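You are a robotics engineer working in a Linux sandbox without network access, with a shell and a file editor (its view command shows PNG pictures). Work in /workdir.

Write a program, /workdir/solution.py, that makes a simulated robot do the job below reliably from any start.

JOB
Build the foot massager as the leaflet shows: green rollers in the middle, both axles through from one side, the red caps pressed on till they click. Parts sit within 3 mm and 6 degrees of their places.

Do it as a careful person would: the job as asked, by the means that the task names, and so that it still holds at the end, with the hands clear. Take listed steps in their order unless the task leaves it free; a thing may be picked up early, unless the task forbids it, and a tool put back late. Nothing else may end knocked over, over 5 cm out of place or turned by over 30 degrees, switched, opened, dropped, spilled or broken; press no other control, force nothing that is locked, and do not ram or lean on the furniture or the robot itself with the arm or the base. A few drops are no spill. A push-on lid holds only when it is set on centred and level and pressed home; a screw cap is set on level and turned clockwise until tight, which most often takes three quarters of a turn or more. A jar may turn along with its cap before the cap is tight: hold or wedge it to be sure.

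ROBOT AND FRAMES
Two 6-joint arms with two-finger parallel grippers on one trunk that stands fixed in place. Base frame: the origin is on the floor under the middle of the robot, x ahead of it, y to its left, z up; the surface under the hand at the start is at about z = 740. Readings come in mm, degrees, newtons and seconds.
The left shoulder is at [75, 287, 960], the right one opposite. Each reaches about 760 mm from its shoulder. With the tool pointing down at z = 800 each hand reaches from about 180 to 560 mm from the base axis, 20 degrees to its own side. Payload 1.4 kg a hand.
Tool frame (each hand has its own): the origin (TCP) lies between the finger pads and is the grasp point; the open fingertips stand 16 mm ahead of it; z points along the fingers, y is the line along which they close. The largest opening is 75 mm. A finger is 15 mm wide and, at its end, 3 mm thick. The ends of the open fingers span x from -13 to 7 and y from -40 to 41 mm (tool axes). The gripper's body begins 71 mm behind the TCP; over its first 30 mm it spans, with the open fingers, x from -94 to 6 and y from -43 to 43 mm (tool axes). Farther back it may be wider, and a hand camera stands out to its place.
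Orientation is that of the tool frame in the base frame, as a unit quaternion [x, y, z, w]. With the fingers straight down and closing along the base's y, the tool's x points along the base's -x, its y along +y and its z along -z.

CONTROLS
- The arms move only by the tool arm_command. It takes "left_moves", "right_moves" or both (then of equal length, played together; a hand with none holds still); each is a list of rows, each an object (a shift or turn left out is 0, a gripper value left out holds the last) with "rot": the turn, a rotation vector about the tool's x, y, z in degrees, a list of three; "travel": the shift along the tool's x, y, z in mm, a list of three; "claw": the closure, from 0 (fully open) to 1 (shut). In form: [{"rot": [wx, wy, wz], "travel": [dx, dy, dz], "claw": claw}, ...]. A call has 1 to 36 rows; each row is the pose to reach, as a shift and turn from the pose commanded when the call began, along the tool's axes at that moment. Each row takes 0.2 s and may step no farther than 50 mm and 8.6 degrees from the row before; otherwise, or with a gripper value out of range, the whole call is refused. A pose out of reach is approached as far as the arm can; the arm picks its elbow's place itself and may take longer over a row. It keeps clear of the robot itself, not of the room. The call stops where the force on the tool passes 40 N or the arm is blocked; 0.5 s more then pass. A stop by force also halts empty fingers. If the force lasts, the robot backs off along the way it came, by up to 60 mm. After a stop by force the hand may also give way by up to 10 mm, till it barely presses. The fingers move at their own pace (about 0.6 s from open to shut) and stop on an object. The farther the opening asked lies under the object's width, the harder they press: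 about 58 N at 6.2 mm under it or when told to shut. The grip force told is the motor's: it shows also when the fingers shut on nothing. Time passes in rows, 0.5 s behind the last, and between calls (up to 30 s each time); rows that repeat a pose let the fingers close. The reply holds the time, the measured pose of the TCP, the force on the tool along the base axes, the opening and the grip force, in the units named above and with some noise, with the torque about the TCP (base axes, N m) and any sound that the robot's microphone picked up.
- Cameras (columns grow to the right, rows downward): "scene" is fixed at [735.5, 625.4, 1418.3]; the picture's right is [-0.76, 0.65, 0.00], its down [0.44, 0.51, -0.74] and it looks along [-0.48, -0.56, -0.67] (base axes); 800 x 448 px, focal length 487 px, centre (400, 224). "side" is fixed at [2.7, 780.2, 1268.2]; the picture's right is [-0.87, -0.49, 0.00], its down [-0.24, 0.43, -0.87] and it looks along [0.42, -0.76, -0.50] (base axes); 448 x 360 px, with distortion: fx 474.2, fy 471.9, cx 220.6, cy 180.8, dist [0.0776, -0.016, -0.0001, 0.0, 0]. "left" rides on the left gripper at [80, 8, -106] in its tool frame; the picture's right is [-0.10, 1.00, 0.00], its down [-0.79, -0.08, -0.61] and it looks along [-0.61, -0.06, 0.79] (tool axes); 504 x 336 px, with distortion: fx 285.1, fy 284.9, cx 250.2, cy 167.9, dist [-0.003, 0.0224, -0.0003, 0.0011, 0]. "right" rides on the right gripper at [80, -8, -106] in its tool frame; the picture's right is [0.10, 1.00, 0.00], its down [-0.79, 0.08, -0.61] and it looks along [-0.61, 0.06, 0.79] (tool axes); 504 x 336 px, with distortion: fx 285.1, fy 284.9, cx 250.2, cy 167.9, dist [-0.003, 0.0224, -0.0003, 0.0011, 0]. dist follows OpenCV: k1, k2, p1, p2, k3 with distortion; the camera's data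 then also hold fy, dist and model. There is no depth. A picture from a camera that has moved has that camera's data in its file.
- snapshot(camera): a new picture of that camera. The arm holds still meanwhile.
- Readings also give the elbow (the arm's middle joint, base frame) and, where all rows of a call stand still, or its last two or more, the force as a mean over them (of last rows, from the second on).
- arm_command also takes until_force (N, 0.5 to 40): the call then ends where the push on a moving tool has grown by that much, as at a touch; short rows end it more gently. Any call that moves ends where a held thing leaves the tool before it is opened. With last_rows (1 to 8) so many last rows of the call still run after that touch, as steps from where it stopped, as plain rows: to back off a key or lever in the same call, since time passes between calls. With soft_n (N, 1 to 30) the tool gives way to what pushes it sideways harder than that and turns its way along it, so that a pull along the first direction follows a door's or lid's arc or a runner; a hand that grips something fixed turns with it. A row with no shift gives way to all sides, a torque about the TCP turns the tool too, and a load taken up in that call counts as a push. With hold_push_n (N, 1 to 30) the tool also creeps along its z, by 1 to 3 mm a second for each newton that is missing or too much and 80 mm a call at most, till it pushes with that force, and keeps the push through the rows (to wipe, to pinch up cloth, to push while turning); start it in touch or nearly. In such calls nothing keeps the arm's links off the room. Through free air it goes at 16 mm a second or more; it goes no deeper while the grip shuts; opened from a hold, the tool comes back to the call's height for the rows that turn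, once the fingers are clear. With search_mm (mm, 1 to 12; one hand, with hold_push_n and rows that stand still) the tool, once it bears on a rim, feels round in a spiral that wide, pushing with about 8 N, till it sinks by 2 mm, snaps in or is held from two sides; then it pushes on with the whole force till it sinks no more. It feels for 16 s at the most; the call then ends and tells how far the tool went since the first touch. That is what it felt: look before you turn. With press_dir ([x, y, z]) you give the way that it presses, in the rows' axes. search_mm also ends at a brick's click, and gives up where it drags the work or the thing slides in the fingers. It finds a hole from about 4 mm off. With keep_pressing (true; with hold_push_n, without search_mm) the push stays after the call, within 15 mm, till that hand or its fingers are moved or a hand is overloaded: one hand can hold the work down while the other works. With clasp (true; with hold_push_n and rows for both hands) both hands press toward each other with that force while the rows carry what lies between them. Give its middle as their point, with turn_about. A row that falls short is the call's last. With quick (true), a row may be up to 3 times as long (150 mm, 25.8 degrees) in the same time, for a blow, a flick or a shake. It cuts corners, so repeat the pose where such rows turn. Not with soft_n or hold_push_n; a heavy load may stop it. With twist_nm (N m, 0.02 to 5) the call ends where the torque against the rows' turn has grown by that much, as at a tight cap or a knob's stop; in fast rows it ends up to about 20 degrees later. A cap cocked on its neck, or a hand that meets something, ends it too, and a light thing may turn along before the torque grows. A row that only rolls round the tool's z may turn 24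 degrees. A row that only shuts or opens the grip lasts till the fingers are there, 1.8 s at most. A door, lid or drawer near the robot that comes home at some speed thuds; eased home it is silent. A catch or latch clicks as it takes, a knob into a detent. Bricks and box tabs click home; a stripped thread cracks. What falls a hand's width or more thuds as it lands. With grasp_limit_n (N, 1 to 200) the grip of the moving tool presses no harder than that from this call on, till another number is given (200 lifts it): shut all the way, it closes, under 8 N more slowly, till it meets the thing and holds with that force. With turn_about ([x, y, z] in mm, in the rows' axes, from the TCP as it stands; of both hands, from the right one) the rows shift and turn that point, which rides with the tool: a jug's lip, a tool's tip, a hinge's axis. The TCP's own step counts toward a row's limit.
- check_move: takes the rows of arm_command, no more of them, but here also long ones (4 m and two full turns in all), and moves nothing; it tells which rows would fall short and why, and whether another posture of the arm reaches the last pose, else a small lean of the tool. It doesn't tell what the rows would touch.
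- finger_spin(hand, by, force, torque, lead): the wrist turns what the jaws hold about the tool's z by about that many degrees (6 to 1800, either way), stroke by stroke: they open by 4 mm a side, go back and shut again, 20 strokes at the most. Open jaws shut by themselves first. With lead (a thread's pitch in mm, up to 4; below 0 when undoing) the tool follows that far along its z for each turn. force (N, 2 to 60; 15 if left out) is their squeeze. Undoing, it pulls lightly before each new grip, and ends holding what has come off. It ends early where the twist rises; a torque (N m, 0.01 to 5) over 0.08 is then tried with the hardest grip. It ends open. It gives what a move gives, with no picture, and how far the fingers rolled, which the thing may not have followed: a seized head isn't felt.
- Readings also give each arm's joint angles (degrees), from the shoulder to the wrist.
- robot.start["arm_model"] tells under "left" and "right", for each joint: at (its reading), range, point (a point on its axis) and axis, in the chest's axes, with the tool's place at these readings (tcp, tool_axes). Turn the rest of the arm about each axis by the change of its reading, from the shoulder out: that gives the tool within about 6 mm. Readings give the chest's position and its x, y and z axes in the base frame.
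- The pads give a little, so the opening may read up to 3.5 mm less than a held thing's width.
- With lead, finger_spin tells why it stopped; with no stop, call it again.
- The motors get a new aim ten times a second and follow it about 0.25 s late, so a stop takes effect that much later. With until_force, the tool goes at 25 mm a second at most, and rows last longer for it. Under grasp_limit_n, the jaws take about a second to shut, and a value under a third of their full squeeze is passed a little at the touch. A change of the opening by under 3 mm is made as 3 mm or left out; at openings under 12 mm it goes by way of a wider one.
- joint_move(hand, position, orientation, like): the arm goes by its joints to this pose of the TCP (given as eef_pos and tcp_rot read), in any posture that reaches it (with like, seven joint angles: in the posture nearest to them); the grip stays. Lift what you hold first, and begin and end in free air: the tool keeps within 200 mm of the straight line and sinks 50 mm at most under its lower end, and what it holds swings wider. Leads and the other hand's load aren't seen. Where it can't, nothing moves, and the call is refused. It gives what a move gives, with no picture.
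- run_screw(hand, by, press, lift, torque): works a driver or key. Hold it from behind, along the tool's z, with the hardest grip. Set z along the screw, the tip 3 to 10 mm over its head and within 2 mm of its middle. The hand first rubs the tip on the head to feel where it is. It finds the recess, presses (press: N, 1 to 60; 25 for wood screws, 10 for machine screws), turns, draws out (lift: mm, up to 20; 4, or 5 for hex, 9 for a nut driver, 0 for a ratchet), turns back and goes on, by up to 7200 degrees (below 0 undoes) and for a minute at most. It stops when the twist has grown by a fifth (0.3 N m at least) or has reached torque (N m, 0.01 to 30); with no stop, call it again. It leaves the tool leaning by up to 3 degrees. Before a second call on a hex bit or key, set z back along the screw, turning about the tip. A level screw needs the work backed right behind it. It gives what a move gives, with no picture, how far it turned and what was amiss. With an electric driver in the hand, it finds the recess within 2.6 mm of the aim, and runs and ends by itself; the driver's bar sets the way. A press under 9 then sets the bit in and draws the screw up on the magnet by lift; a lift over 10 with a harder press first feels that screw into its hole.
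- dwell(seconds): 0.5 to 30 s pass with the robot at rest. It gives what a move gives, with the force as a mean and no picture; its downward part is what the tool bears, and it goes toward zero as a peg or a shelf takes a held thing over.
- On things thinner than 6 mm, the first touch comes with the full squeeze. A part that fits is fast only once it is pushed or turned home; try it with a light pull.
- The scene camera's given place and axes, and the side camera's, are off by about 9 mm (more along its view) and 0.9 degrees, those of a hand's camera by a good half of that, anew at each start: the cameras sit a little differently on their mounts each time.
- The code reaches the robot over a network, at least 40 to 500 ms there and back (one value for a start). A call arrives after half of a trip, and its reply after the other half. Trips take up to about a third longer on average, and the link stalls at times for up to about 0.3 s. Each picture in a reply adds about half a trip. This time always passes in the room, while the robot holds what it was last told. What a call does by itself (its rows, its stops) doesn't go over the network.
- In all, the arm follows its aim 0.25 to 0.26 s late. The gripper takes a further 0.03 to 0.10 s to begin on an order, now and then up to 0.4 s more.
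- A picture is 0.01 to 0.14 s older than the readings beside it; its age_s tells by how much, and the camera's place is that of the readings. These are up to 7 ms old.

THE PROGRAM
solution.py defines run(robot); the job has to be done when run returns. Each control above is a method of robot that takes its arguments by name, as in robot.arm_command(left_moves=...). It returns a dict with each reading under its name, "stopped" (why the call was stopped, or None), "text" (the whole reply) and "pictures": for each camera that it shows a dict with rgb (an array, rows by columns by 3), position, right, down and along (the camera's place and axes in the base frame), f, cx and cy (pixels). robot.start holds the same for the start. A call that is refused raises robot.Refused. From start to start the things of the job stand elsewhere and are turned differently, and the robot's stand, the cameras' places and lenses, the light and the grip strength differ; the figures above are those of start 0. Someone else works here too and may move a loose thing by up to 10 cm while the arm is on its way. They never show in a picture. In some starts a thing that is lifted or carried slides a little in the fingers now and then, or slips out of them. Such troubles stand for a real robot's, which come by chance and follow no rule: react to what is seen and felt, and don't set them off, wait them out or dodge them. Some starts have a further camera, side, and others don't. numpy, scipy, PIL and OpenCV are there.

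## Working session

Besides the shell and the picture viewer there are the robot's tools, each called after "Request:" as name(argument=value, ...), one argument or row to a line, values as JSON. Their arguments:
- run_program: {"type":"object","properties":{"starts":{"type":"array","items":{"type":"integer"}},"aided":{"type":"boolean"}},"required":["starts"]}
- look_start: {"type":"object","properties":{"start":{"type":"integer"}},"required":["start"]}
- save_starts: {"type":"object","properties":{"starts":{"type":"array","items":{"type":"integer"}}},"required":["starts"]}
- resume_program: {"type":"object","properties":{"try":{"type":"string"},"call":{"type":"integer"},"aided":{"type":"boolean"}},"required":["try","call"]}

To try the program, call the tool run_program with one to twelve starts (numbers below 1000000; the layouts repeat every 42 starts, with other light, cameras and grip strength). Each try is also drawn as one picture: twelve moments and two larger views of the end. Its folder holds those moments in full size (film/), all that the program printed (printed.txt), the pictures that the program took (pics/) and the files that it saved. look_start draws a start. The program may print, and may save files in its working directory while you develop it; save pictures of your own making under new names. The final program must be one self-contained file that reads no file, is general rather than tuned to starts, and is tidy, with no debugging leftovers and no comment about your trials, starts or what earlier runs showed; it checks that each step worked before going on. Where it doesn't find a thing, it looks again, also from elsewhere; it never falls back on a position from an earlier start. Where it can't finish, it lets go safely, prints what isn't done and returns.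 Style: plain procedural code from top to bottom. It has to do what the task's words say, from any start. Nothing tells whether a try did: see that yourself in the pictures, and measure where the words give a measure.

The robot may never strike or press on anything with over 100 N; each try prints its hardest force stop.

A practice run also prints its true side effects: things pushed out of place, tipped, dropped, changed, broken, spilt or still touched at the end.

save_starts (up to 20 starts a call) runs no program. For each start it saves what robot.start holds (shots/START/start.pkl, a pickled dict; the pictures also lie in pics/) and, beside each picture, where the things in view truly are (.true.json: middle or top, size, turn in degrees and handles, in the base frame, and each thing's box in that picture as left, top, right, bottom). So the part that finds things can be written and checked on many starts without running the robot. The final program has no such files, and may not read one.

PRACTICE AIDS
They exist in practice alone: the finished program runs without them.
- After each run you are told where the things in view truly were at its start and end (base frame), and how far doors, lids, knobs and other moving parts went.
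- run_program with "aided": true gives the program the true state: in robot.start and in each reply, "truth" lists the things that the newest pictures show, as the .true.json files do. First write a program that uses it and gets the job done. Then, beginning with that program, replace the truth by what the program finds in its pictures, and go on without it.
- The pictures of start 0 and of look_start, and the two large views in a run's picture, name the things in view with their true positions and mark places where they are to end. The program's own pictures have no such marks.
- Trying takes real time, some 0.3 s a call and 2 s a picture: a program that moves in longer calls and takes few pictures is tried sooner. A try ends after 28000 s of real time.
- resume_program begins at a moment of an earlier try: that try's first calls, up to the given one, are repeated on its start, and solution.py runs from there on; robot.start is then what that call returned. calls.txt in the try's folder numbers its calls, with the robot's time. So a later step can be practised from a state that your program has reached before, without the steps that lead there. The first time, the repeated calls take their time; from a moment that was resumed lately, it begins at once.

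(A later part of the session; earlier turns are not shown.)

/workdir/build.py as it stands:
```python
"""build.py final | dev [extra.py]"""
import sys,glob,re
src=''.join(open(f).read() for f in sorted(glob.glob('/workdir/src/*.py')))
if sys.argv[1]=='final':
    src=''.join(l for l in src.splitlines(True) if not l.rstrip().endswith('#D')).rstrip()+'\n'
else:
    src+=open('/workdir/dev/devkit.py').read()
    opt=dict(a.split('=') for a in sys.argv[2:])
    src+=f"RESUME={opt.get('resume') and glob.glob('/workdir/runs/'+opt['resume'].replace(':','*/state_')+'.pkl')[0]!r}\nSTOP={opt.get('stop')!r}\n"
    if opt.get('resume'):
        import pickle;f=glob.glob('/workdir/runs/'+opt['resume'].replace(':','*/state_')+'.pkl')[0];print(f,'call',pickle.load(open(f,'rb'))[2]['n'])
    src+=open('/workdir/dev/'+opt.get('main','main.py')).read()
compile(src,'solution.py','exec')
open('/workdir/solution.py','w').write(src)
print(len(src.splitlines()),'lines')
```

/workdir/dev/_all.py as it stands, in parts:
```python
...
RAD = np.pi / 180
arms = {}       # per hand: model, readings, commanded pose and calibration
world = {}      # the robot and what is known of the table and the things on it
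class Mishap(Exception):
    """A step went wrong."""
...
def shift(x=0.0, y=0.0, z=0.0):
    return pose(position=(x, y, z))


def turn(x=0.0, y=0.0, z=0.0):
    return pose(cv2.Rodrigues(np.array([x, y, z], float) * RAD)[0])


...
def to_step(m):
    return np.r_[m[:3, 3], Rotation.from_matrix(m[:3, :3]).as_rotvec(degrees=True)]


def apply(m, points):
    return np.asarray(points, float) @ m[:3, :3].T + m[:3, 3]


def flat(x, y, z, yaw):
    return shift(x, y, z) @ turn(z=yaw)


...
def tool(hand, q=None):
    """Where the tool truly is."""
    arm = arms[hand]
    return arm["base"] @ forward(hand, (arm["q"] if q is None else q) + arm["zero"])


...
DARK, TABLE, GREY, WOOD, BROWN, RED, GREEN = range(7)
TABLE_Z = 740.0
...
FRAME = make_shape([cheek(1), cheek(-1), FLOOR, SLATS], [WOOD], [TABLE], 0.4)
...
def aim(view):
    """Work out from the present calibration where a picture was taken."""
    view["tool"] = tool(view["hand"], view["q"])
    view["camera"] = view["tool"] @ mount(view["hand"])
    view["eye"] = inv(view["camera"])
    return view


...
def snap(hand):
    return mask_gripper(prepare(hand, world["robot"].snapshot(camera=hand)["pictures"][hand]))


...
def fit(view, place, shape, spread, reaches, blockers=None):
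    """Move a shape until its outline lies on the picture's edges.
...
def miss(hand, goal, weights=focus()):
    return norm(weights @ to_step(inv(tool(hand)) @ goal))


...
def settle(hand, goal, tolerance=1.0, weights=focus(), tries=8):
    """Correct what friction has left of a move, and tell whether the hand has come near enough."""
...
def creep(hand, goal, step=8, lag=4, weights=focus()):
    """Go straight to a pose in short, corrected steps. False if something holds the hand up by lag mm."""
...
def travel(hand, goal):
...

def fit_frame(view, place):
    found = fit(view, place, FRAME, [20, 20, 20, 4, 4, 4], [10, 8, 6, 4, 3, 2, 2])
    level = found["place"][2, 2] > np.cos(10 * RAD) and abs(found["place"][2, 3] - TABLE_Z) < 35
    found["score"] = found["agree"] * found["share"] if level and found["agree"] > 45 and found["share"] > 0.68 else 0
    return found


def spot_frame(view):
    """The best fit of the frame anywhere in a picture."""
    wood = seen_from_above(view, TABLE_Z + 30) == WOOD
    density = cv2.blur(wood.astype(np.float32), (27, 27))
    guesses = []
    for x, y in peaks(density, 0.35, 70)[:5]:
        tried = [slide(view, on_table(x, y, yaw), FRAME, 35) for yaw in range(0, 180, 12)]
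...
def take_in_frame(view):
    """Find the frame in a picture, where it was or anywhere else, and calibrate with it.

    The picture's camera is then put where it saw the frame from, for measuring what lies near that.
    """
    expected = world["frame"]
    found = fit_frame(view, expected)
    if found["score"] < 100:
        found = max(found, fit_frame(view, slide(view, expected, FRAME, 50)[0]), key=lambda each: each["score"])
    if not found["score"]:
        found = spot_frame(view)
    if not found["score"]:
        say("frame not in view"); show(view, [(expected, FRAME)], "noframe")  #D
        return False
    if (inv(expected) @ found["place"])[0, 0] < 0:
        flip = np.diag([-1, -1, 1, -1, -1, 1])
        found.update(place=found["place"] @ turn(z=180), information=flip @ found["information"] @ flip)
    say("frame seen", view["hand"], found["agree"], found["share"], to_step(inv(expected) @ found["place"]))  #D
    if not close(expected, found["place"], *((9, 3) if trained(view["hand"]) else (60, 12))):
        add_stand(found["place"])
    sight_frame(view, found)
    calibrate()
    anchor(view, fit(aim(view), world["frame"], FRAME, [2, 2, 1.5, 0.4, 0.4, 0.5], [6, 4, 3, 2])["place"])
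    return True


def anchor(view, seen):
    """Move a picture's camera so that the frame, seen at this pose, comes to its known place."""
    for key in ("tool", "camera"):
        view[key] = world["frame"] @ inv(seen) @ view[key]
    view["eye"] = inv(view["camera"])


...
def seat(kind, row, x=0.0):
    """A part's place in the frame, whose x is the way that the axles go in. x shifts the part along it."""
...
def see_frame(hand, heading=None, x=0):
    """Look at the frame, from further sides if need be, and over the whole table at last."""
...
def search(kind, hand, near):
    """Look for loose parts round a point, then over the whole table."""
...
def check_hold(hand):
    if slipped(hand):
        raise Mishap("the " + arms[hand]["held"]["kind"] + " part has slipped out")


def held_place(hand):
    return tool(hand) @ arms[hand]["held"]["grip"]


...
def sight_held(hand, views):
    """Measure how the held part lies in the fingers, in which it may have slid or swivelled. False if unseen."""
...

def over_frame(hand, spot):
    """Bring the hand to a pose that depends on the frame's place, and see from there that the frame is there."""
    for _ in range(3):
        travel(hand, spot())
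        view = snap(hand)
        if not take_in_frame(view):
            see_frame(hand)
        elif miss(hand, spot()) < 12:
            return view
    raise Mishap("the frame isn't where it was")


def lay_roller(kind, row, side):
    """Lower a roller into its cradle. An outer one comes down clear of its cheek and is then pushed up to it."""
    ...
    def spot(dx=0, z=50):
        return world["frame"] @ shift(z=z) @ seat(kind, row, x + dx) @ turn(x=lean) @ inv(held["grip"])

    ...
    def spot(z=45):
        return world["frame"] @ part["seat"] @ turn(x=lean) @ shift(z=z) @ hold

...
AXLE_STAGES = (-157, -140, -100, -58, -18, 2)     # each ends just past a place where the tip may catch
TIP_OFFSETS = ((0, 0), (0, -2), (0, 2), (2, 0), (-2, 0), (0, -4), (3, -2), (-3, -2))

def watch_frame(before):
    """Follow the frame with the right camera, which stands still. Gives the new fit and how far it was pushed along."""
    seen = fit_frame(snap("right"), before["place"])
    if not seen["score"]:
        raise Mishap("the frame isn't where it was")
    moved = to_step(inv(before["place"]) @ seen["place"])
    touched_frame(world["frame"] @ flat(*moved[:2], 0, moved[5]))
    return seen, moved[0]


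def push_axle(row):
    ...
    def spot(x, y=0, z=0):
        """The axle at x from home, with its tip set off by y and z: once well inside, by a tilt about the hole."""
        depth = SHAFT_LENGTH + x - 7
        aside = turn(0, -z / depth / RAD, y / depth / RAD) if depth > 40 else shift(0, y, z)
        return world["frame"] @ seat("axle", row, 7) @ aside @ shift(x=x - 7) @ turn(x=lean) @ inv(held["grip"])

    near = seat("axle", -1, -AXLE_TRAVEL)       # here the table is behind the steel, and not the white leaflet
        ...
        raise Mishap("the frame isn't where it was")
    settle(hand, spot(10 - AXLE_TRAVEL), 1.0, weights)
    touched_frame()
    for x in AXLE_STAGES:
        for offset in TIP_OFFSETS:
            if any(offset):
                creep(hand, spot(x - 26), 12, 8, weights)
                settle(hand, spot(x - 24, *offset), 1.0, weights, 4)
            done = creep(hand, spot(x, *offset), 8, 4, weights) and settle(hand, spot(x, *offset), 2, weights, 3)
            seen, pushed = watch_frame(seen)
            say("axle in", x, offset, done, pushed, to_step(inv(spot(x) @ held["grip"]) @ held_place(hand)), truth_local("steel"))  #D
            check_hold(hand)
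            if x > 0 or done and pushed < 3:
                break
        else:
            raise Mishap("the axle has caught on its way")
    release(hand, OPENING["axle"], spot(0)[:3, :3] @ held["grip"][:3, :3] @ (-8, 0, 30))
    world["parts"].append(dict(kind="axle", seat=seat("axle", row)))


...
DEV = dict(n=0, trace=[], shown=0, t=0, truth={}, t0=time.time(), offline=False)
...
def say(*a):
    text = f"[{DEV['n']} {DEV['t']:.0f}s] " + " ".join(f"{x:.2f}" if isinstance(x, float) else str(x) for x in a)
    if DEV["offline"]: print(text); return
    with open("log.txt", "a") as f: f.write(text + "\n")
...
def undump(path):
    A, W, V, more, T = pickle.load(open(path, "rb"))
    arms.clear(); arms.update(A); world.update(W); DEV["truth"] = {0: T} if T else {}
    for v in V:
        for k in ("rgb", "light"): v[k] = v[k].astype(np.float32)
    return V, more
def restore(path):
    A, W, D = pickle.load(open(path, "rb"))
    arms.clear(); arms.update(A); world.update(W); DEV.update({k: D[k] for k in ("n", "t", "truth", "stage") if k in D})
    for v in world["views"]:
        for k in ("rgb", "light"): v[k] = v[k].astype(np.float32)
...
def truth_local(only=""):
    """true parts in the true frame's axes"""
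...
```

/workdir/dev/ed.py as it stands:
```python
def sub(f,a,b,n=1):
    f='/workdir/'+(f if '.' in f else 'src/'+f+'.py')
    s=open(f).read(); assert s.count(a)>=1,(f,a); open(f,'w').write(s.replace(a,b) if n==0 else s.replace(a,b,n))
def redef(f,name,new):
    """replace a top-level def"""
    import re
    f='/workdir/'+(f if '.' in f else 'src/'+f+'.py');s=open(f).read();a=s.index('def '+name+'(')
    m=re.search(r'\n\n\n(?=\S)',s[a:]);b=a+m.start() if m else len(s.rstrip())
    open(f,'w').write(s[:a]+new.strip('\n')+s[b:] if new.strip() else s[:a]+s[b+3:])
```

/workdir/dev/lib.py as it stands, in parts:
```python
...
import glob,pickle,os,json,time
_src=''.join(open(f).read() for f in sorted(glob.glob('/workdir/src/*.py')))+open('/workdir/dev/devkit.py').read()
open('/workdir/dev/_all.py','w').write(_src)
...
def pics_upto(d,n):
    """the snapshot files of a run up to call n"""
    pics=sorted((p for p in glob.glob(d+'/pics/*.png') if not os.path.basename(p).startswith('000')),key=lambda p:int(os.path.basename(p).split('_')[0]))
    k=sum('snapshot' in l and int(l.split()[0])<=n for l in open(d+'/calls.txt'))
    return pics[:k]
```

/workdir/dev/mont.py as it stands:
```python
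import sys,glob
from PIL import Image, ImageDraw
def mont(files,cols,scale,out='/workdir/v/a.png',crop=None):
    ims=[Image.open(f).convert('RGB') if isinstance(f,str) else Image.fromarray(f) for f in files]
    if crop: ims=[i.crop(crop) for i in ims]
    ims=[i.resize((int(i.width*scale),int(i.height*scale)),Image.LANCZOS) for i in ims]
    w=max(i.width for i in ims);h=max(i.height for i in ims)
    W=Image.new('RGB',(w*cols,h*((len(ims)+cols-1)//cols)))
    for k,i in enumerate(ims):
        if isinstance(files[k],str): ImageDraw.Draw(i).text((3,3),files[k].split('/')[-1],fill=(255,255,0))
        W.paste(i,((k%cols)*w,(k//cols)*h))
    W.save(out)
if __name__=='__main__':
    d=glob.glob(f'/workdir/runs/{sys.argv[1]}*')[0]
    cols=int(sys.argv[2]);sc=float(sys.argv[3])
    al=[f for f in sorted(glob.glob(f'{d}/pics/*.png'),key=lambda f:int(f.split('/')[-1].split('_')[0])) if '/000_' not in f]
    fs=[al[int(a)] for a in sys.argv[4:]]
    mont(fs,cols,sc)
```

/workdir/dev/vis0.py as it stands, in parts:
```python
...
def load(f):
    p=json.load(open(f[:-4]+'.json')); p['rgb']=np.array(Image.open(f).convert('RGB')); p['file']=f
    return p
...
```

```bash
cd /workdir && cat > /tmp/e7.py <<'EOF'
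import sys; sys.path.insert(0,'/workdir/dev')
from ed import *
redef('f_survey','fit_frame','''
def fit_frame(view, place):
    """Fit the frame against the table, or against the floor as well where that shows much more of it."""
    fits = []
    for shape, worth in ((FRAME, 1), (dict(FRAME, outside=[TABLE, GREY]), 0.6)):
        found = fit(view, place, shape, [20, 20, 20, 4, 4, 4], [10, 8, 6, 4, 3, 2, 2])
        upright = found["place"][2, 2] > np.cos(10 * RAD) and abs(found["place"][2, 3] - TABLE_Z) < 35
        good = upright and found["agree"] * worth > 45 and found["share"] > 0.68
        fits.append(dict(found, shape=shape, score=good * worth * found["agree"] * found["share"]))
        if fits[0]["score"] > 100:
            break
    return max(fits, key=lambda each: each["score"])
''')
sub('f_survey','''    anchor(view, fit(aim(view), world["frame"], FRAME, [2, 2, 1.5, 0.4, 0.4, 0.5], [6, 4, 3, 2])["place"])''','''    anchor(view, fit(aim(view), world["frame"], found["shape"], [2, 2, 1.5, 0.4, 0.4, 0.5], [6, 4, 3, 2])["place"])''')
redef('j_steps','over_frame','''
def over_frame(hand, spot):
    """Bring the hand to a pose that depends on the frame's place, and see that the frame is there."""
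    confirmed = False
    for _ in range(4):
        travel(hand, spot())
        view = snap(hand)
        if not take_in_frame(view) and not confirmed:
            confirmed = bool(see_frame(hand))
        elif miss(hand, spot()) < 12:
            return view
    raise Mishap("the frame isn't where it was")
''')
EOF
python3 /tmp/e7.py; cat > /tmp/t14.py <<'EOF'
import sys; sys.path.insert(0,'/workdir/dev')
from lib import *
for f in sorted(glob.glob('/workdir/runs/040*/state_studied.pkl')):
    world.clear(); restore(f); out=[]; t=time.time()
    for v in world['views']:
        r=spot_frame(v)
        if r['score']:
            d=norm(r['place'][:3,3]-world['frame'][:3,3])
            out.append(f"{r['score']:.0f}{'g' if len(r['shape']['outside'])>1 else ''}{'!!%.0f'%d if d>12 else ''}")
    print(f[14:26],round(time.time()-t),' '.join(out))
EOF
python3 /tmp/t14.py; ./lg 040_start17 | awk -F'[[ ]' '$2>=400 && $2<=670' | grep -e 'axle in' -e MISHAP -e 'held seen' -e TRUTH | cut -c1-210
```

```text
040_start10/ 11 54 152 105 120 162 110 191 174 239 179 146 141 157 200 198 199 175
040_start12/ 11 90 150 129 151 63 127 56!!322 129 174 212 172 129 157 189 241 187 202 146
040_start13/ 10 76 128 94 97 170 42!!330 98 59!!330 34g!!319 138 170 244 160 166 163 167 197 198 223 176
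040_start16/ 11 72 65 131 100 155 117 90 139 174 180 165 130 164 183 232 158 206 148
040_start17/ 10 52 158 145 138 134 55!!425 42!!343 96 58!!419 155 141 144 75 133 181 194 198 231 185
040_start19/ 9 58!!14 84 179 36!!266 70!!15 58g 115 189 106!!16 164 152 190 177 181 159 137 162 159 214 174
040_start22/ 11 76 170 101 78 128 39!!184 148 64!!258 136 131 185 144 113 100 177 150 175 195 174
040_start24/ 9 93 108 135 84 144 71!!280 79 131 116 168 211 154 154 119 121 176 159 220 178
040_start37/ 9 136 141 130 32!!21 55!!288 128 131 189 186 161 167 171 187 156 191 172 181
040_start5/s 9 99 119 186 180 126 73!!341 177 225 179 151 154 178 204 190 188 186
[402 626s] axle in -157 (2, 0) False 2.28 [-9.9 -0.  -1.8  0.9  1.2  1.3] frame [351.0, 115.0, 767.0] -114.0 
[413 638s] axle in -157 (-2, 0) True -0.03 [-0.8 -0.3  0.5  0.4  0.4 -0.3] frame [351.0, 115.0, 767.0] -114.0 
[417 641s] axle in -140 (0, 0) True 0.03 [ 0.2 -0.8 -1.2 -0.2  0.1 -0.2] frame [351.0, 115.0, 767.0] -114.0 
[423 647s] axle in -100 (0, 0) True -0.24 [-1.5 -1.4 -0.4  0.1  0.4 -0. ] frame [351.0, 115.0, 767.0] -114.0 stee[-105.1   32.    35. ]88
[433 658s] axle in -58 (0, 0) False 2.48 [-8.9 -2.8 -0.6  0.2  1.1  0.5] frame [351.0, 113.0, 767.0] -114.0 stee[-70.6  33.2  36. ]88
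[446 672s] axle in -58 (0, -2) False 0.15 [-3.9 -1.6  0.7 -0.2  1.9 -0.1] frame [351.0, 113.0, 767.0] -114.0 stee[-65.2  33.4  36. ]89
[459 686s] axle in -58 (0, 2) False -0.09 [-8.7 -2.  -2.6  0.1  0.4  0. ] frame [351.0, 113.0, 767.0] -114.0 stee[-70.6  33.2  36. ]86
[473 701s] axle in -58 (2, 0) False 0.07 [-8.8 -4.2 -0.8  0.1  1.2  1.1] frame [351.0, 113.0, 767.0] -114.0 stee[-70.6  33.2  36. ]88
[486 715s] axle in -58 (-2, 0) False -0.07 [-8.7 -0.7 -1.3 -0.   1.2 -1.4] frame [351.0, 113.0, 767.0] -114.0 stee[-70.6  33.2  36. ]88
[499 729s] axle in -58 (0, -4) False -0.08 [-1.4 -1.3  2.  -0.5  2.6 -0.1] frame [351.0, 113.0, 767.0] -114.0 stee[-62.1  33.7  35. ]
[513 744s] axle in -58 (3, -2) False -0.04 [-7.  -4.   1.3  0.   2.1  1.5] frame [351.0, 113.0, 767.0] -114.0 stee[-68.4  33.1  35. ]89
[526 758s] axle in -58 (-3, -2) False 0.00 [-3.8  0.3  1.2 -0.3  2.  -1.8] frame [351.0, 113.0, 767.0] -114.0 stee[-65.2  33.4  36. ]
[526 758s] MISHAP the axle has caught on its way 
[547 794s] held seen 0 1 25 1.00 1 [-0.2 -0.2 -0.3 -0.  -1.1  0.5]
[559 811s] held seen 0 2 112 0.97 2 [ 0.5 -0.3 -1.6 -0.  -0.5  0.1]
[571 825s] axle in -157 (0, 0) False -0.01 [-7.7  0.1 -0.7  0.5  1.2  0.2] frame [351.0, 113.0, 767.0] -114.0 
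[584 839s] axle in -157 (0, -2) False -0.14 [-7.7 -0.4 -2.5  0.6  1.1  0.1] frame [351.0, 113.0, 767.0] -114.0 
[596 852s] axle in -157 (0, 2) False 0.04 [-7.8  0.4  0.5  0.6  1.   0.2] frame [351.0, 113.0, 767.0] -114.0 
[610 867s] axle in -157 (2, 0) False -0.11 [-7.6  1.8 -1.6  0.6  1.2 -0.1] frame [351.0, 113.0, 767.0] -114.0 
[624 882s] axle in -157 (-2, 0) False -0.01 [-7.4 -1.9 -1.1  0.2  1.2  0. ] frame [351.0, 113.0, 767.0] -114.0 
[637 896s] axle in -157 (0, -4) False 0.10 [-7.7 -1.4 -5.   0.7  0.9  0.1] frame [351.0, 113.0, 767.0] -114.0 
[650 910s] axle in -157 (3, -2) False -0.05 [-7.4  3.6 -3.3  0.8  1.1  0.4] frame [351.0, 113.0, 767.0] -114.0 
[663 924s] axle in -157 (-3, -2) False 0.06 [-7.6 -3.2 -2.4  0.4  1.   0. ] frame [351.0, 113.0, 767.0] -114.0 
[663 924s] MISHAP the axle has caught on its way 
```

```bash
cd /workdir && ./lg 040_start17 | awk -F'[[ ]' '$2>=526 && $2<=740' | grep -v -e 'creep held' -e '   settle' | cut -c1-230; cat > /tmp/t15.py <<'EOF'
import sys; sys.path.insert(0,'/workdir/dev')
from lib import *
d='/workdir/runs/040_start17'
ims=[np.array(Image.open(pics_upto(d,n)[-1]).convert('RGB')) for n in (557,559,561,571,596,637)]
Image.fromarray(np.vstack([np.hstack(ims[:3]),np.hstack(ims[3:])])).save('/tmp/m.png')
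D=pickle.load(open(d+'/state_mishap663.pkl','rb'))[2]['truth']
for n in sorted(D):
    if n in (547,557,559,561,571,584,596,637,663): print(n,[(t['name'][:5],t['centre'],t['yaw'],t['tilt']) for t in D[n] if 'steel' in t['name'] or 'frame' in t['name']])
EOF
python3 /tmp/t15.py
```

```text
[526 758s] axle in -58 (-3, -2) False 0.00 [-3.8  0.3  1.2 -0.3  2.  -1.8] frame [351.0, 113.0, 767.0] -114.0 stee[-65.2  33.4  36. ]
[526 758s] MISHAP the axle has caught on its way 
[539 777s]    look right 0 12 15 1
[541 780s] frame seen right 109 0.78 [ 0.2 -1.7  1.8 -0.4 -1.4  0.2]
[541 780s]    look right 0 0 0 1
[543 782s] frame seen right 97 0.87 [ 2.3  0.1 -0.1 -0.4 -0.9 -0.1]
[543 782s]    seated brown [-41.7  33. ] 29 0.72 [ 2.7  0.2 -0.   0.   0.  -0. ] 
[543 782s]    seated brown [35.1 33. ] 34 1.00 [ 3.9 -0.  -0.  -0.  -0.   0.9] 
[543 782s]    seated green [-1.9 33. ] 66 1.00 [ 2.3  1.2 -0.1  0.   0.  -0.9] 
[545 790s]    look right 0 0 15 1
[547 794s] frame seen right 97 0.82 [-1.7 -1.  -0.2 -0.3 -0.1 -0.1]
[547 794s] held seen 0 1 25 1.00 1 [-0.2 -0.2 -0.3 -0.  -1.1  0.5]
[555 806s]    look right 0 0 15 1
[557 808s]    look right 0 36 0 1
[559 811s] frame seen right 100 0.82 [-0.3  0.1  0.2 -0.2 -0.1  0. ]
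[559 811s] frame seen right 92 1.00 [-0.4  0.2 -0.4 -0.  -0.1 -0. ]
[559 811s] held seen 0 2 112 0.97 2 [ 0.5 -0.3 -1.6 -0.  -0.5  0.1]
[559 811s]    look right 0 0 0 1
[571 825s] axle in -157 (0, 0) False -0.01 [-7.7  0.1 -0.7  0.5  1.2  0.2] frame [351.0, 113.0, 767.0] -114.0 
[584 839s] axle in -157 (0, -2) False -0.14 [-7.7 -0.4 -2.5  0.6  1.1  0.1] frame [351.0, 113.0, 767.0] -114.0 
[596 852s] axle in -157 (0, 2) False 0.04 [-7.8  0.4  0.5  0.6  1.   0.2] frame [351.0, 113.0, 767.0] -114.0 
[610 867s] axle in -157 (2, 0) False -0.11 [-7.6  1.8 -1.6  0.6  1.2 -0.1] frame [351.0, 113.0, 767.0] -114.0 
[624 882s] axle in -157 (-2, 0) False -0.01 [-7.4 -1.9 -1.1  0.2  1.2  0. ] frame [351.0, 113.0, 767.0] -114.0 
[637 896s] axle in -157 (0, -4) False 0.10 [-7.7 -1.4 -5.   0.7  0.9  0.1] frame [351.0, 113.0, 767.0] -114.0 
[650 910s] axle in -157 (3, -2) False -0.05 [-7.4  3.6 -3.3  0.8  1.1  0.4] frame [351.0, 113.0, 767.0] -114.0 
[663 924s] axle in -157 (-3, -2) False 0.06 [-7.6 -3.2 -2.4  0.4  1.   0. ] frame [351.0, 113.0, 767.0] -114.0 
[663 924s] MISHAP the axle has caught on its way 
[668 933s]    look right 0 0 15 1
[670 940s] frame seen right 144 0.92 [ 0.8  2.   0.3 -0.3 -0.  -0.2]
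[670 940s]    look right 0 0 0 1
[672 942s] frame seen right 88 0.75 [ 1.5 -1.3 -0.1 -0.6  0.1  0.2]
[672 942s]    seated brown [-43.2  33. ] 37 0.73 [ 4.2  0.8 -0.1 -0.   0.  -0.5] 
[672 942s]    seated brown [38.3 33. ] 38 0.93 [-3.1  0.7 -0.1  0.  -0.  -0.3] 
[672 942s]    seated green [-1.6 33. ] 83 1.00 [-0.3  0.9 -0.   0.   0.   0.4] 
[674 951s]    look right 20 0 15 1
[676 956s] frame seen right 126 0.82 [-1.4 -1.   0.1 -0.1 -0.2 -0.1]
[676 956s] held seen 0 1 80 0.95 1 [-0.3  0.9  0.9 -0.   1.  -0.4]
[681 965s]    look right 20 0 15 1
[683 967s]    look right 0 24 15 1
[685 970s] frame seen right 133 0.79 [-1.  -0.6 -0.6 -0.5  0.5  0.2]
[685 970s] frame seen right 124 0.82 [-0.6 -1.2 -0.4 -0.5  0.1  0.1]
[685 970s] held seen 0 2 118 0.95 2 [ 0.1 -0.5 -0.4 -0.  -0.  -0.1]
[685 970s]    look right 0 12 0 1
[694 980s] axle in -157 (0, 0) False 0.01 [-8.4  2.2  0.5  1.2  1.3  0.3] frame [351.0, 113.0, 767.0] -114.0 
[709 996s] axle in -157 (0, -2) False 0.07 [-8.5 -0.5 -2.3  0.2  1.   0.4] frame [351.0, 113.0, 767.0] -114.0 
[719 1007s] axle in -157 (0, 2) True 0.11 [ 0.3 -0.4  1.  -0.2 -0.2 -0.1] frame [351.0, 113.0, 767.0] -114.0 
[723 1010s] axle in -140 (0, 0) True -0.14 [ 0.4 -0.7  0.5 -0.2 -0.1 -0. ] frame [351.0, 113.0, 767.0] -114.0 
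[729 1016s] axle in -100 (0, 0) True 0.11 [-1.3 -0.7  1.  -0.   0.3 -0.1] frame [351.0, 113.0, 767.0] -114.0 stee[-104.6   33.3   35. ]
[736 1024s] axle in -58 (0, 0) True 0.08 [-2.9 -0.9  0.9  0.1  0.2 -0. ] frame [351.0, 113.0, 767.0] -114.0 stee[-63.9  32.9  36. ]
547 [('massa', [351.0, 113.0, 767.0], -114.0, 0), ('steel', [304.0, 421.0, 760.0], 0.0, 90), ('steel', [401.0, 301.0, 826.0], -27.0, 89)]
557 [('massa', [351.0, 113.0, 767.0], -114.0, 0), ('steel', [304.0, 421.0, 760.0], 0.0, 90), ('steel', [456.0, 265.0, 773.0], -25.0, 90)]
559 [('massa', [351.0, 113.0, 767.0], -114.0, 0), ('steel', [304.0, 421.0, 760.0], 0.0, 90), ('steel', [456.0, 265.0, 773.0], -25.0, 90)]
561 [('massa', [351.0, 113.0, 767.0], -114.0, 0), ('steel', [304.0, 421.0, 760.0], 0.0, 90), ('steel', [456.0, 265.0, 773.0], -25.0, 90)]
571 [('massa', [351.0, 113.0, 767.0], -114.0, 0), ('steel', [304.0, 421.0, 760.0], 0.0, 90), ('steel', [451.0, 254.0, 767.0], 1.0, 95)]
584 [('massa', [351.0, 113.0, 767.0], -114.0, 0), ('steel', [304.0, 421.0, 760.0], 0.0, 90), ('steel', [451.0, 254.0, 766.0], -1.0, 94)]
596 [('massa', [351.0, 113.0, 767.0], -114.0, 0), ('steel', [304.0, 421.0, 760.0], 0.0, 90), ('steel', [451.0, 254.0, 769.0], -4.0, 94)]
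637 [('massa', [351.0, 113.0, 767.0], -114.0, 0), ('steel', [304.0, 421.0, 760.0], 0.0, 90), ('steel', [449.0, 255.0, 765.0], -9.0, 93)]
663 [('massa', [351.0, 113.0, 767.0], -114.0, 0), ('steel', [304.0, 421.0, 760.0], 0.0, 90), ('steel', [447.0, 256.0, 769.0], -10.0, 92)]
```

View /tmp/m.png

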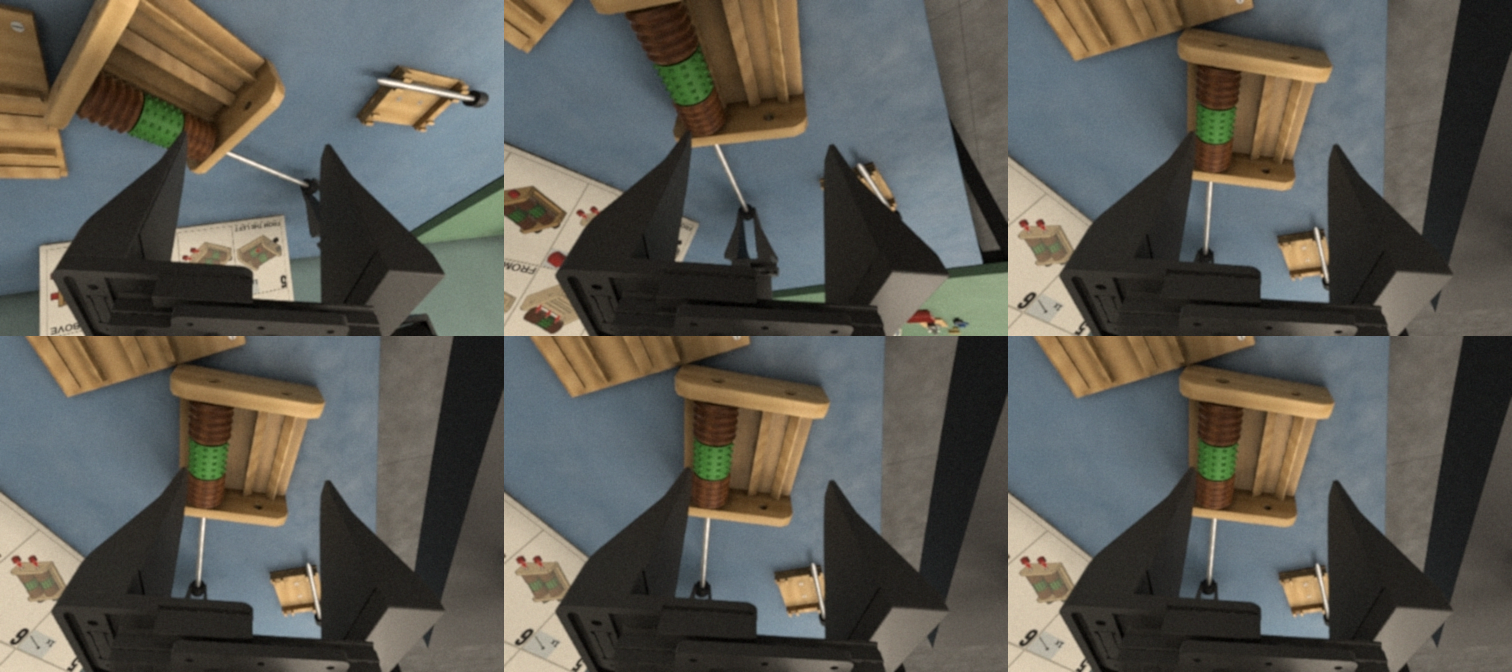

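```bash
cd /workdir && cat > /tmp/t16.py <<'EOF'
import glob,re,collections,sys
for f in sorted(glob.glob('/workdir/runs/0%s*/log.txt'%(sys.argv[1] if len(sys.argv)>1 else '[34][890]'))):
    out=[];cur=None
    for l in open(f):
        m=re.search(r'axle in (-?\d+) \((-?\d+), (-?\d+)\) (\w+) (\S+) \[\s*(\S+)',l)
        if m:
            x,y,z,done,p,dx=m.groups()
            ok=done=='True' and float(p)<3 or x=='2'
            if (y,z)!=('0','0') or not ok: out.append(f"{x}({y},{z}){'ok' if ok else 'F%.0f'%float(dx)}")
            if x=='2': out.append('|')
        if 'MISHAP the axle' in l: out.append('MISHAP')
    print(f.split('/')[3],' '.join(out))
EOF
python3 /tmp/t16.py
```

```text
030_start37 
038_start11 -157(0,0)F-8 -157(0,-2)ok -140(0,0)F-1 -140(0,-2)ok -100(0,0)F-3 -100(0,-2)ok -18(0,0)F-4 -18(0,-2)ok | |
038_start15 -58(0,0)F-8 -58(0,-2)ok -18(0,0)F-5 -18(0,-2)F-4 -18(0,2)F-4 -18(2,0)F-3 -18(-2,0)F-5 -18(0,-4)ok |
038_start21 | |
038_start23 
038_start28 | |
038_start37 | |
038_start5 
038_start9 MISHAP MISHAP
039_start10 -58(0,0)F-4 -58(0,-2)ok -18(0,0)F-4 -18(0,-2)F-3 -18(0,2)F-2 -18(2,0)F-2 -18(-2,0)F-3 -18(0,-4)F-3 -18(3,-2)ok | -157(0,0)F-7 -157(0,-2)F-8 -157(0,2)ok |
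039_start15 | |
039_start23 -157(0,0)F-10 -157(0,-2)F-9 -157(0,2)ok -58(0,0)F-8 -58(0,-2)ok | -157(0,0)F-8 -157(0,-2)F-8 -157(0,2)ok |
039_start4 -58(0,0)F-7 -58(0,-2)ok | |
039_start5 -58(0,0)F-3 -58(0,-2)ok | |
039_start6 -157(0,0)F-3 -157(0,-2)ok | |
039_start8 | |
039_start9 MISHAP MISHAP MISHAP MISHAP | |
040_start10 -157(0,0)F-9 -157(0,-2)F-9 -157(0,2)ok -58(0,0)F-7 -58(0,-2)ok -18(0,0)F-8 -18(0,-2)F-7 -18(0,2)F-8 -18(2,0)F-8 -18(-2,0)F-7 -18(0,-4)F-4 -18(3,-2)F-6 -18(-3,-2)F-6 MISHAP | |
040_start12 | -157(0,0)F-8 -157(0,-2)F-8 -157(0,2)ok |
040_start13 | |
040_start16 
040_start17 -157(0,0)F-9 -157(0,-2)F-9 -157(0,2)F-9 -157(2,0)F-10 -157(-2,0)ok -58(0,0)F-9 -58(0,-2)F-4 -58(0,2)F-9 -58(2,0)F-9 -58(-2,0)F-9 -58(0,-4)F-1 -58(3,-2)F-7 -58(-3,-2)F-4 MISHAP -157(0,0)F-8 -157(0,-2)F-8 -157(0,2)F-8 -157(2,0)F-8 -157(-2,0)F-7 -157(0,-4)F-8 -157(3,-2)F-7 -157(-3,-2)F-8 MISHAP -157(0,0)F-8 -157(0,-2)F-8 -157(0,2)ok | |
040_start19 -157(0,0)F-10 -157(0,-2)F-10 -157(0,2)ok -58(0,0)F-8 -58(0,-2)ok | |
040_start22 
040_start24 | |
040_start37 -58(0,0)F-7 -58(0,-2)ok | |
040_start5 
```

```bash
cd /workdir && cat > /tmp/t17.py <<'EOF'
import sys; sys.path.insert(0,'/workdir/dev')
from lib import *
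import lib
lib.say=lambda *a:None
rows=[]
for f in sorted(glob.glob('/workdir/runs/0[34][089]_*/d*_held.pkl')):
    world.clear(); V,more=undump(f)
    h=more['hand']; held=arms[h]['held']
    if held['kind']!='axle' or len(V)<2: continue
    sight_held(h,V)
    L=inv(world['frame'])@held_place(h)
    T=DEV['truth'].get(0,[]); F=[t for t in T if 'frame' in t['name']]
    if not F: continue
    yaw = F[0]["yaw"] + (0 if np.sin(F[0]["yaw"] * RAD) < 0 else 180); fr = flat(*F[0]["centre"][:2], TABLE_Z, yaw)
    c=apply(L,(74,0,0))
    S=[(apply(inv(fr),t['centre']),t['tilt']) for t in T if 'steel' in t['name']]
    tc,tilt=min(S,key=lambda s:norm(s[0]-c))
    rows.append((*(tc-c),90-tilt-np.arcsin(L[2,0])/RAD,L[2,3],c[2],apply(L,(168,0,0))[2]))
    print(f[14:],np.array(rows[-1]))
rows=np.array(rows); print(rows.mean(0),rows.std(0),np.median(rows,0))
EOF
python3 /tmp/t17.py
```

```text
038_start11/d256_held.pkl [-1.82  0.67 -1.8  -0.03 31.77 31.8  31.84]
038_start11/d621_held.pkl [-1.38  1.1  -1.05  0.3  34.45 34.05 33.56]
038_start15/d218_held.pkl [-0.27 -0.04 -2.61  0.59 34.38 33.61 32.63]
038_start21/d218_held.pkl [ 0.38  2.15 -1.54  1.19 32.79 32.54 32.22]
038_start21/d419_held.pkl [ 0.9  -0.5  -1.46  0.89 35.61 34.46 33.  ]
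038_start28/d223_held.pkl [ 0.43  2.2  -1.25  0.21 34.52 34.25 33.9 ]
038_start28/d429_held.pkl [-0.68  1.99 -1.51  0.79 34.24 34.51 34.85]
038_start37/d286_held.pkl [-0.8  -0.92 -1.11  1.31 33.5  33.11 32.61]
038_start37/d516_held.pkl [ 1.03  0.02 -2.23  0.15 34.43 34.23 33.99]
039_start10/d232_held.pkl [-2.38  0.6  -1.75 -0.09 32.64 32.75 32.9 ]
039_start10/d531_held.pkl [-1.85  1.71 -1.43 -0.21 33.16 33.43 33.76]
039_start15/d225_held.pkl [-0.65 -0.51 -2.5   0.81 33.25 33.5  33.8 ]
039_start15/d414_held.pkl [-0.77 -0.03 -1.49  0.43 33.76 34.49 35.43]
039_start23/d232_held.pkl [ 0.76  0.85 -2.25  0.56 33.68 34.25 34.98]
039_start23/d489_held.pkl [-2.46  0.08 -1.99  0.09 34.1  33.99 33.84]
039_start4/d236_held.pkl [-0.45 -0.37 -1.76  0.84 34.27 35.76 37.66]
039_start4/d448_held.pkl [-1.02 -0.76 -2.37 -0.1  34.24 34.37 34.53]
039_start5/d236_held.pkl [-0.5   0.01 -0.95  0.48 33.27 33.95 34.8 ]
039_start5/d444_held.pkl [-1.8   0.23 -0.97 -0.91 33.08 32.97 32.83]
039_start6/d242_held.pkl [-0.25  0.04 -1.87  0.23 33.88 34.87 36.13]
039_start6/d419_held.pkl [ 0.86  1.21 -2.54  0.55 34.95 35.54 36.28]
039_start8/d244_held.pkl [ 1.25  1.45 -0.87 -0.17 34.65 34.87 35.16]
039_start8/d429_held.pkl [-0.74  1.58 -0.69 -0.15 33.5  33.69 33.94]
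039_start9/d359_held.pkl [ 0.32  1.93 -0.93  1.21 32.75 38.93 46.77]
039_start9/d616_held.pkl [-1.69  0.81 -2.23  0.59 34.69 35.23 35.91]
040_start10/d217_held.pkl [-0.51  0.67 -3.21  0.69 32.81 33.21 33.72]
040_start10/d420_held.pkl [-2.06 -0.17 -1.2   0.21 32.46 32.2  31.86]
040_start10/d685_held.pkl [-1.15  1.07 -2.   -0.19 34.75 35.   35.31]
040_start12/d267_held.pkl [-1.58 -1.87 -0.86 -0.   32.85 32.86 32.86]
040_start12/d455_held.pkl [-0.41 -1.56 -1.08 -0.48 33.46 34.08 34.86]
040_start13/d265_held.pkl [-1.64  1.6  -1.89  0.32 31.3  30.89 30.38]
040_start13/d451_held.pkl [-2.29 -0.12 -1.89 -0.04 32.84 32.89 32.96]
040_start17/d350_held.pkl [-1.2  -0.04 -3.18  0.18 35.42 35.18 34.88]
040_start17/d559_held.pkl [-1.45  0.81 -0.42 -0.16 33.21 33.42 33.69]
040_start17/d685_held.pkl [-0.68  1.34 -2.42  0.   35.43 35.42 35.41]
040_start17/d890_held.pkl [-2.46  0.34 -1.6   0.2  33.85 33.6  33.27]
040_start19/d218_held.pkl [ 1.    2.07 -2.73  0.46 33.04 33.73 34.61]
040_start19/d442_held.pkl [-0.65  1.02 -2.87  0.56 34.59 33.87 32.95]
040_start24/d246_held.pkl [-0.49 -0.51  0.08  1.11 34.07 33.92 33.74]
040_start24/d427_held.pkl [-1.53  0.41 -1.    0.44 33.86 32.   29.64]
040_start37/d294_held.pkl [-0.88  1.61 -1.33  0.22 33.61 33.33 32.98]
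040_start37/d516_held.pkl [-0.43  1.38 -0.93  0.09 34.04 33.93 33.79]
[-0.76  0.56 -1.66  0.31 33.74 33.92 34.15] [1.01 0.99 0.74 0.47 0.93 1.29 2.48] [-0.71  0.63 -1.57  0.22 33.8  33.93 33.8 ]
```

```bash
cd /workdir && sed -e "s/!='axle'/!='cap'/; s/(74,0,0)/(0,0,0)/; s/'steel' in/'cap' in/" /tmp/t17.py > /tmp/t18.py && python3 /tmp/t18.py | tail -12
```

```text
040_start10/d851_held.pkl [ 0.05 -0.31 -0.06 -0.8  67.06 67.06 69.4 ]
040_start12/d582_held.pkl [ 0.39 -1.48 -0.43  0.19 66.43 66.43 65.87]
040_start12/d644_held.pkl [ 1.07  0.56 -0.22 -0.4  66.22 66.22 67.41]
040_start13/d561_held.pkl [ 1.49 -0.64 -1.37 -0.03 69.37 69.37 69.46]
040_start13/d618_held.pkl [ 0.12 -0.84 -0.19 -0.14 65.19 65.19 65.6 ]
040_start17/d1005_held.pkl [ 0.84 -1.99  0.1  -0.98 68.9  68.9  71.78]
040_start19/d541_held.pkl [ 0.1  -1.21  0.23  1.06 65.77 65.77 65.59]
040_start24/d485_held.pkl [ 0.85  0.69 -1.44  1.7  66.44 66.44 64.38]
040_start24/d541_held.pkl [-0.55 -0.04  0.12  1.25 66.88 66.88 66.14]
040_start37/d613_held.pkl [-0.15  0.77 -0.62 -0.31 70.62 70.62 71.54]
040_start37/d674_held.pkl [ 0.26  0.91  0.86 -0.11 69.14 69.14 69.46]
[ 0.58 -0.04 -0.23 -0.04 66.98 66.98 67.74] [0.53 0.9  0.62 0.72 1.41 1.41 2.14] [ 0.6   0.08 -0.25 -0.12 66.74 66.74 67.43]
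```

```bash
cd /workdir && cat > /tmp/e8.py <<'EOF'
import sys; sys.path.insert(0,'/workdir/dev')
from ed import *
sub('j_steps','''        return world["frame"] @ seat("axle", row, 7) @ aside @ shift(x=x - 7) @ turn(x=lean) @ inv(held["grip"])
''','''        axle = seat("axle", row, 7) @ aside @ shift(x - 7, 0, GLINT)
        return world["frame"] @ axle @ turn(x=lean) @ inv(held["grip"])
''')
sub('j_steps','''TIP_OFFSETS = ''','''GLINT = 1.5                                       # by which the bright steel is seen too high
TIP_OFFSETS = ''')
sub('j_steps','''            done = creep(hand, spot(x, *offset), 8, 4, weights) and settle(hand, spot(x, *offset), 2, weights, 3)
            seen, pushed = watch_frame(seen)
            say("axle in", x, offset, done, pushed, to_step(inv(spot(x) @ held["grip"]) @ held_place(hand)), truth_local("steel"))  #D
            check_hold(hand)
            if x > 0 or done and pushed < 3:
''','''            if creep(hand, spot(x, *offset), 8, 4, weights):
                settle(hand, spot(x, *offset), 2, weights, 3)
            seen = watch_frame(seen)
            short = (spot(x, *offset) - tool(hand))[:3, 3] @ world["frame"][:3, 0]
            say("axle in", x, offset, short < 4.5, 0, to_step(inv(spot(x) @ held["grip"]) @ held_place(hand)), truth_local("steel"))  #D
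            check_hold(hand)
            if x > 0 or short < 4.5:
''')
sub('j_steps','''which stands still. Gives the new fit and how far it was pushed along."""''','''which stands still. Gives the new fit."""''')
sub('j_steps','''    return seen, moved[0]
''','''    return seen
''')
sub('j_steps','''    seen = fit_frame(snap("right"), before["place"])
    if not seen["score"]:
''','''    seen = fit_frame(snap("right"), before["place"])
    if not seen["score"]:
''')
EOF
python3 /tmp/e8.py; python3 build.py dev
```

```text
2335 lines
```

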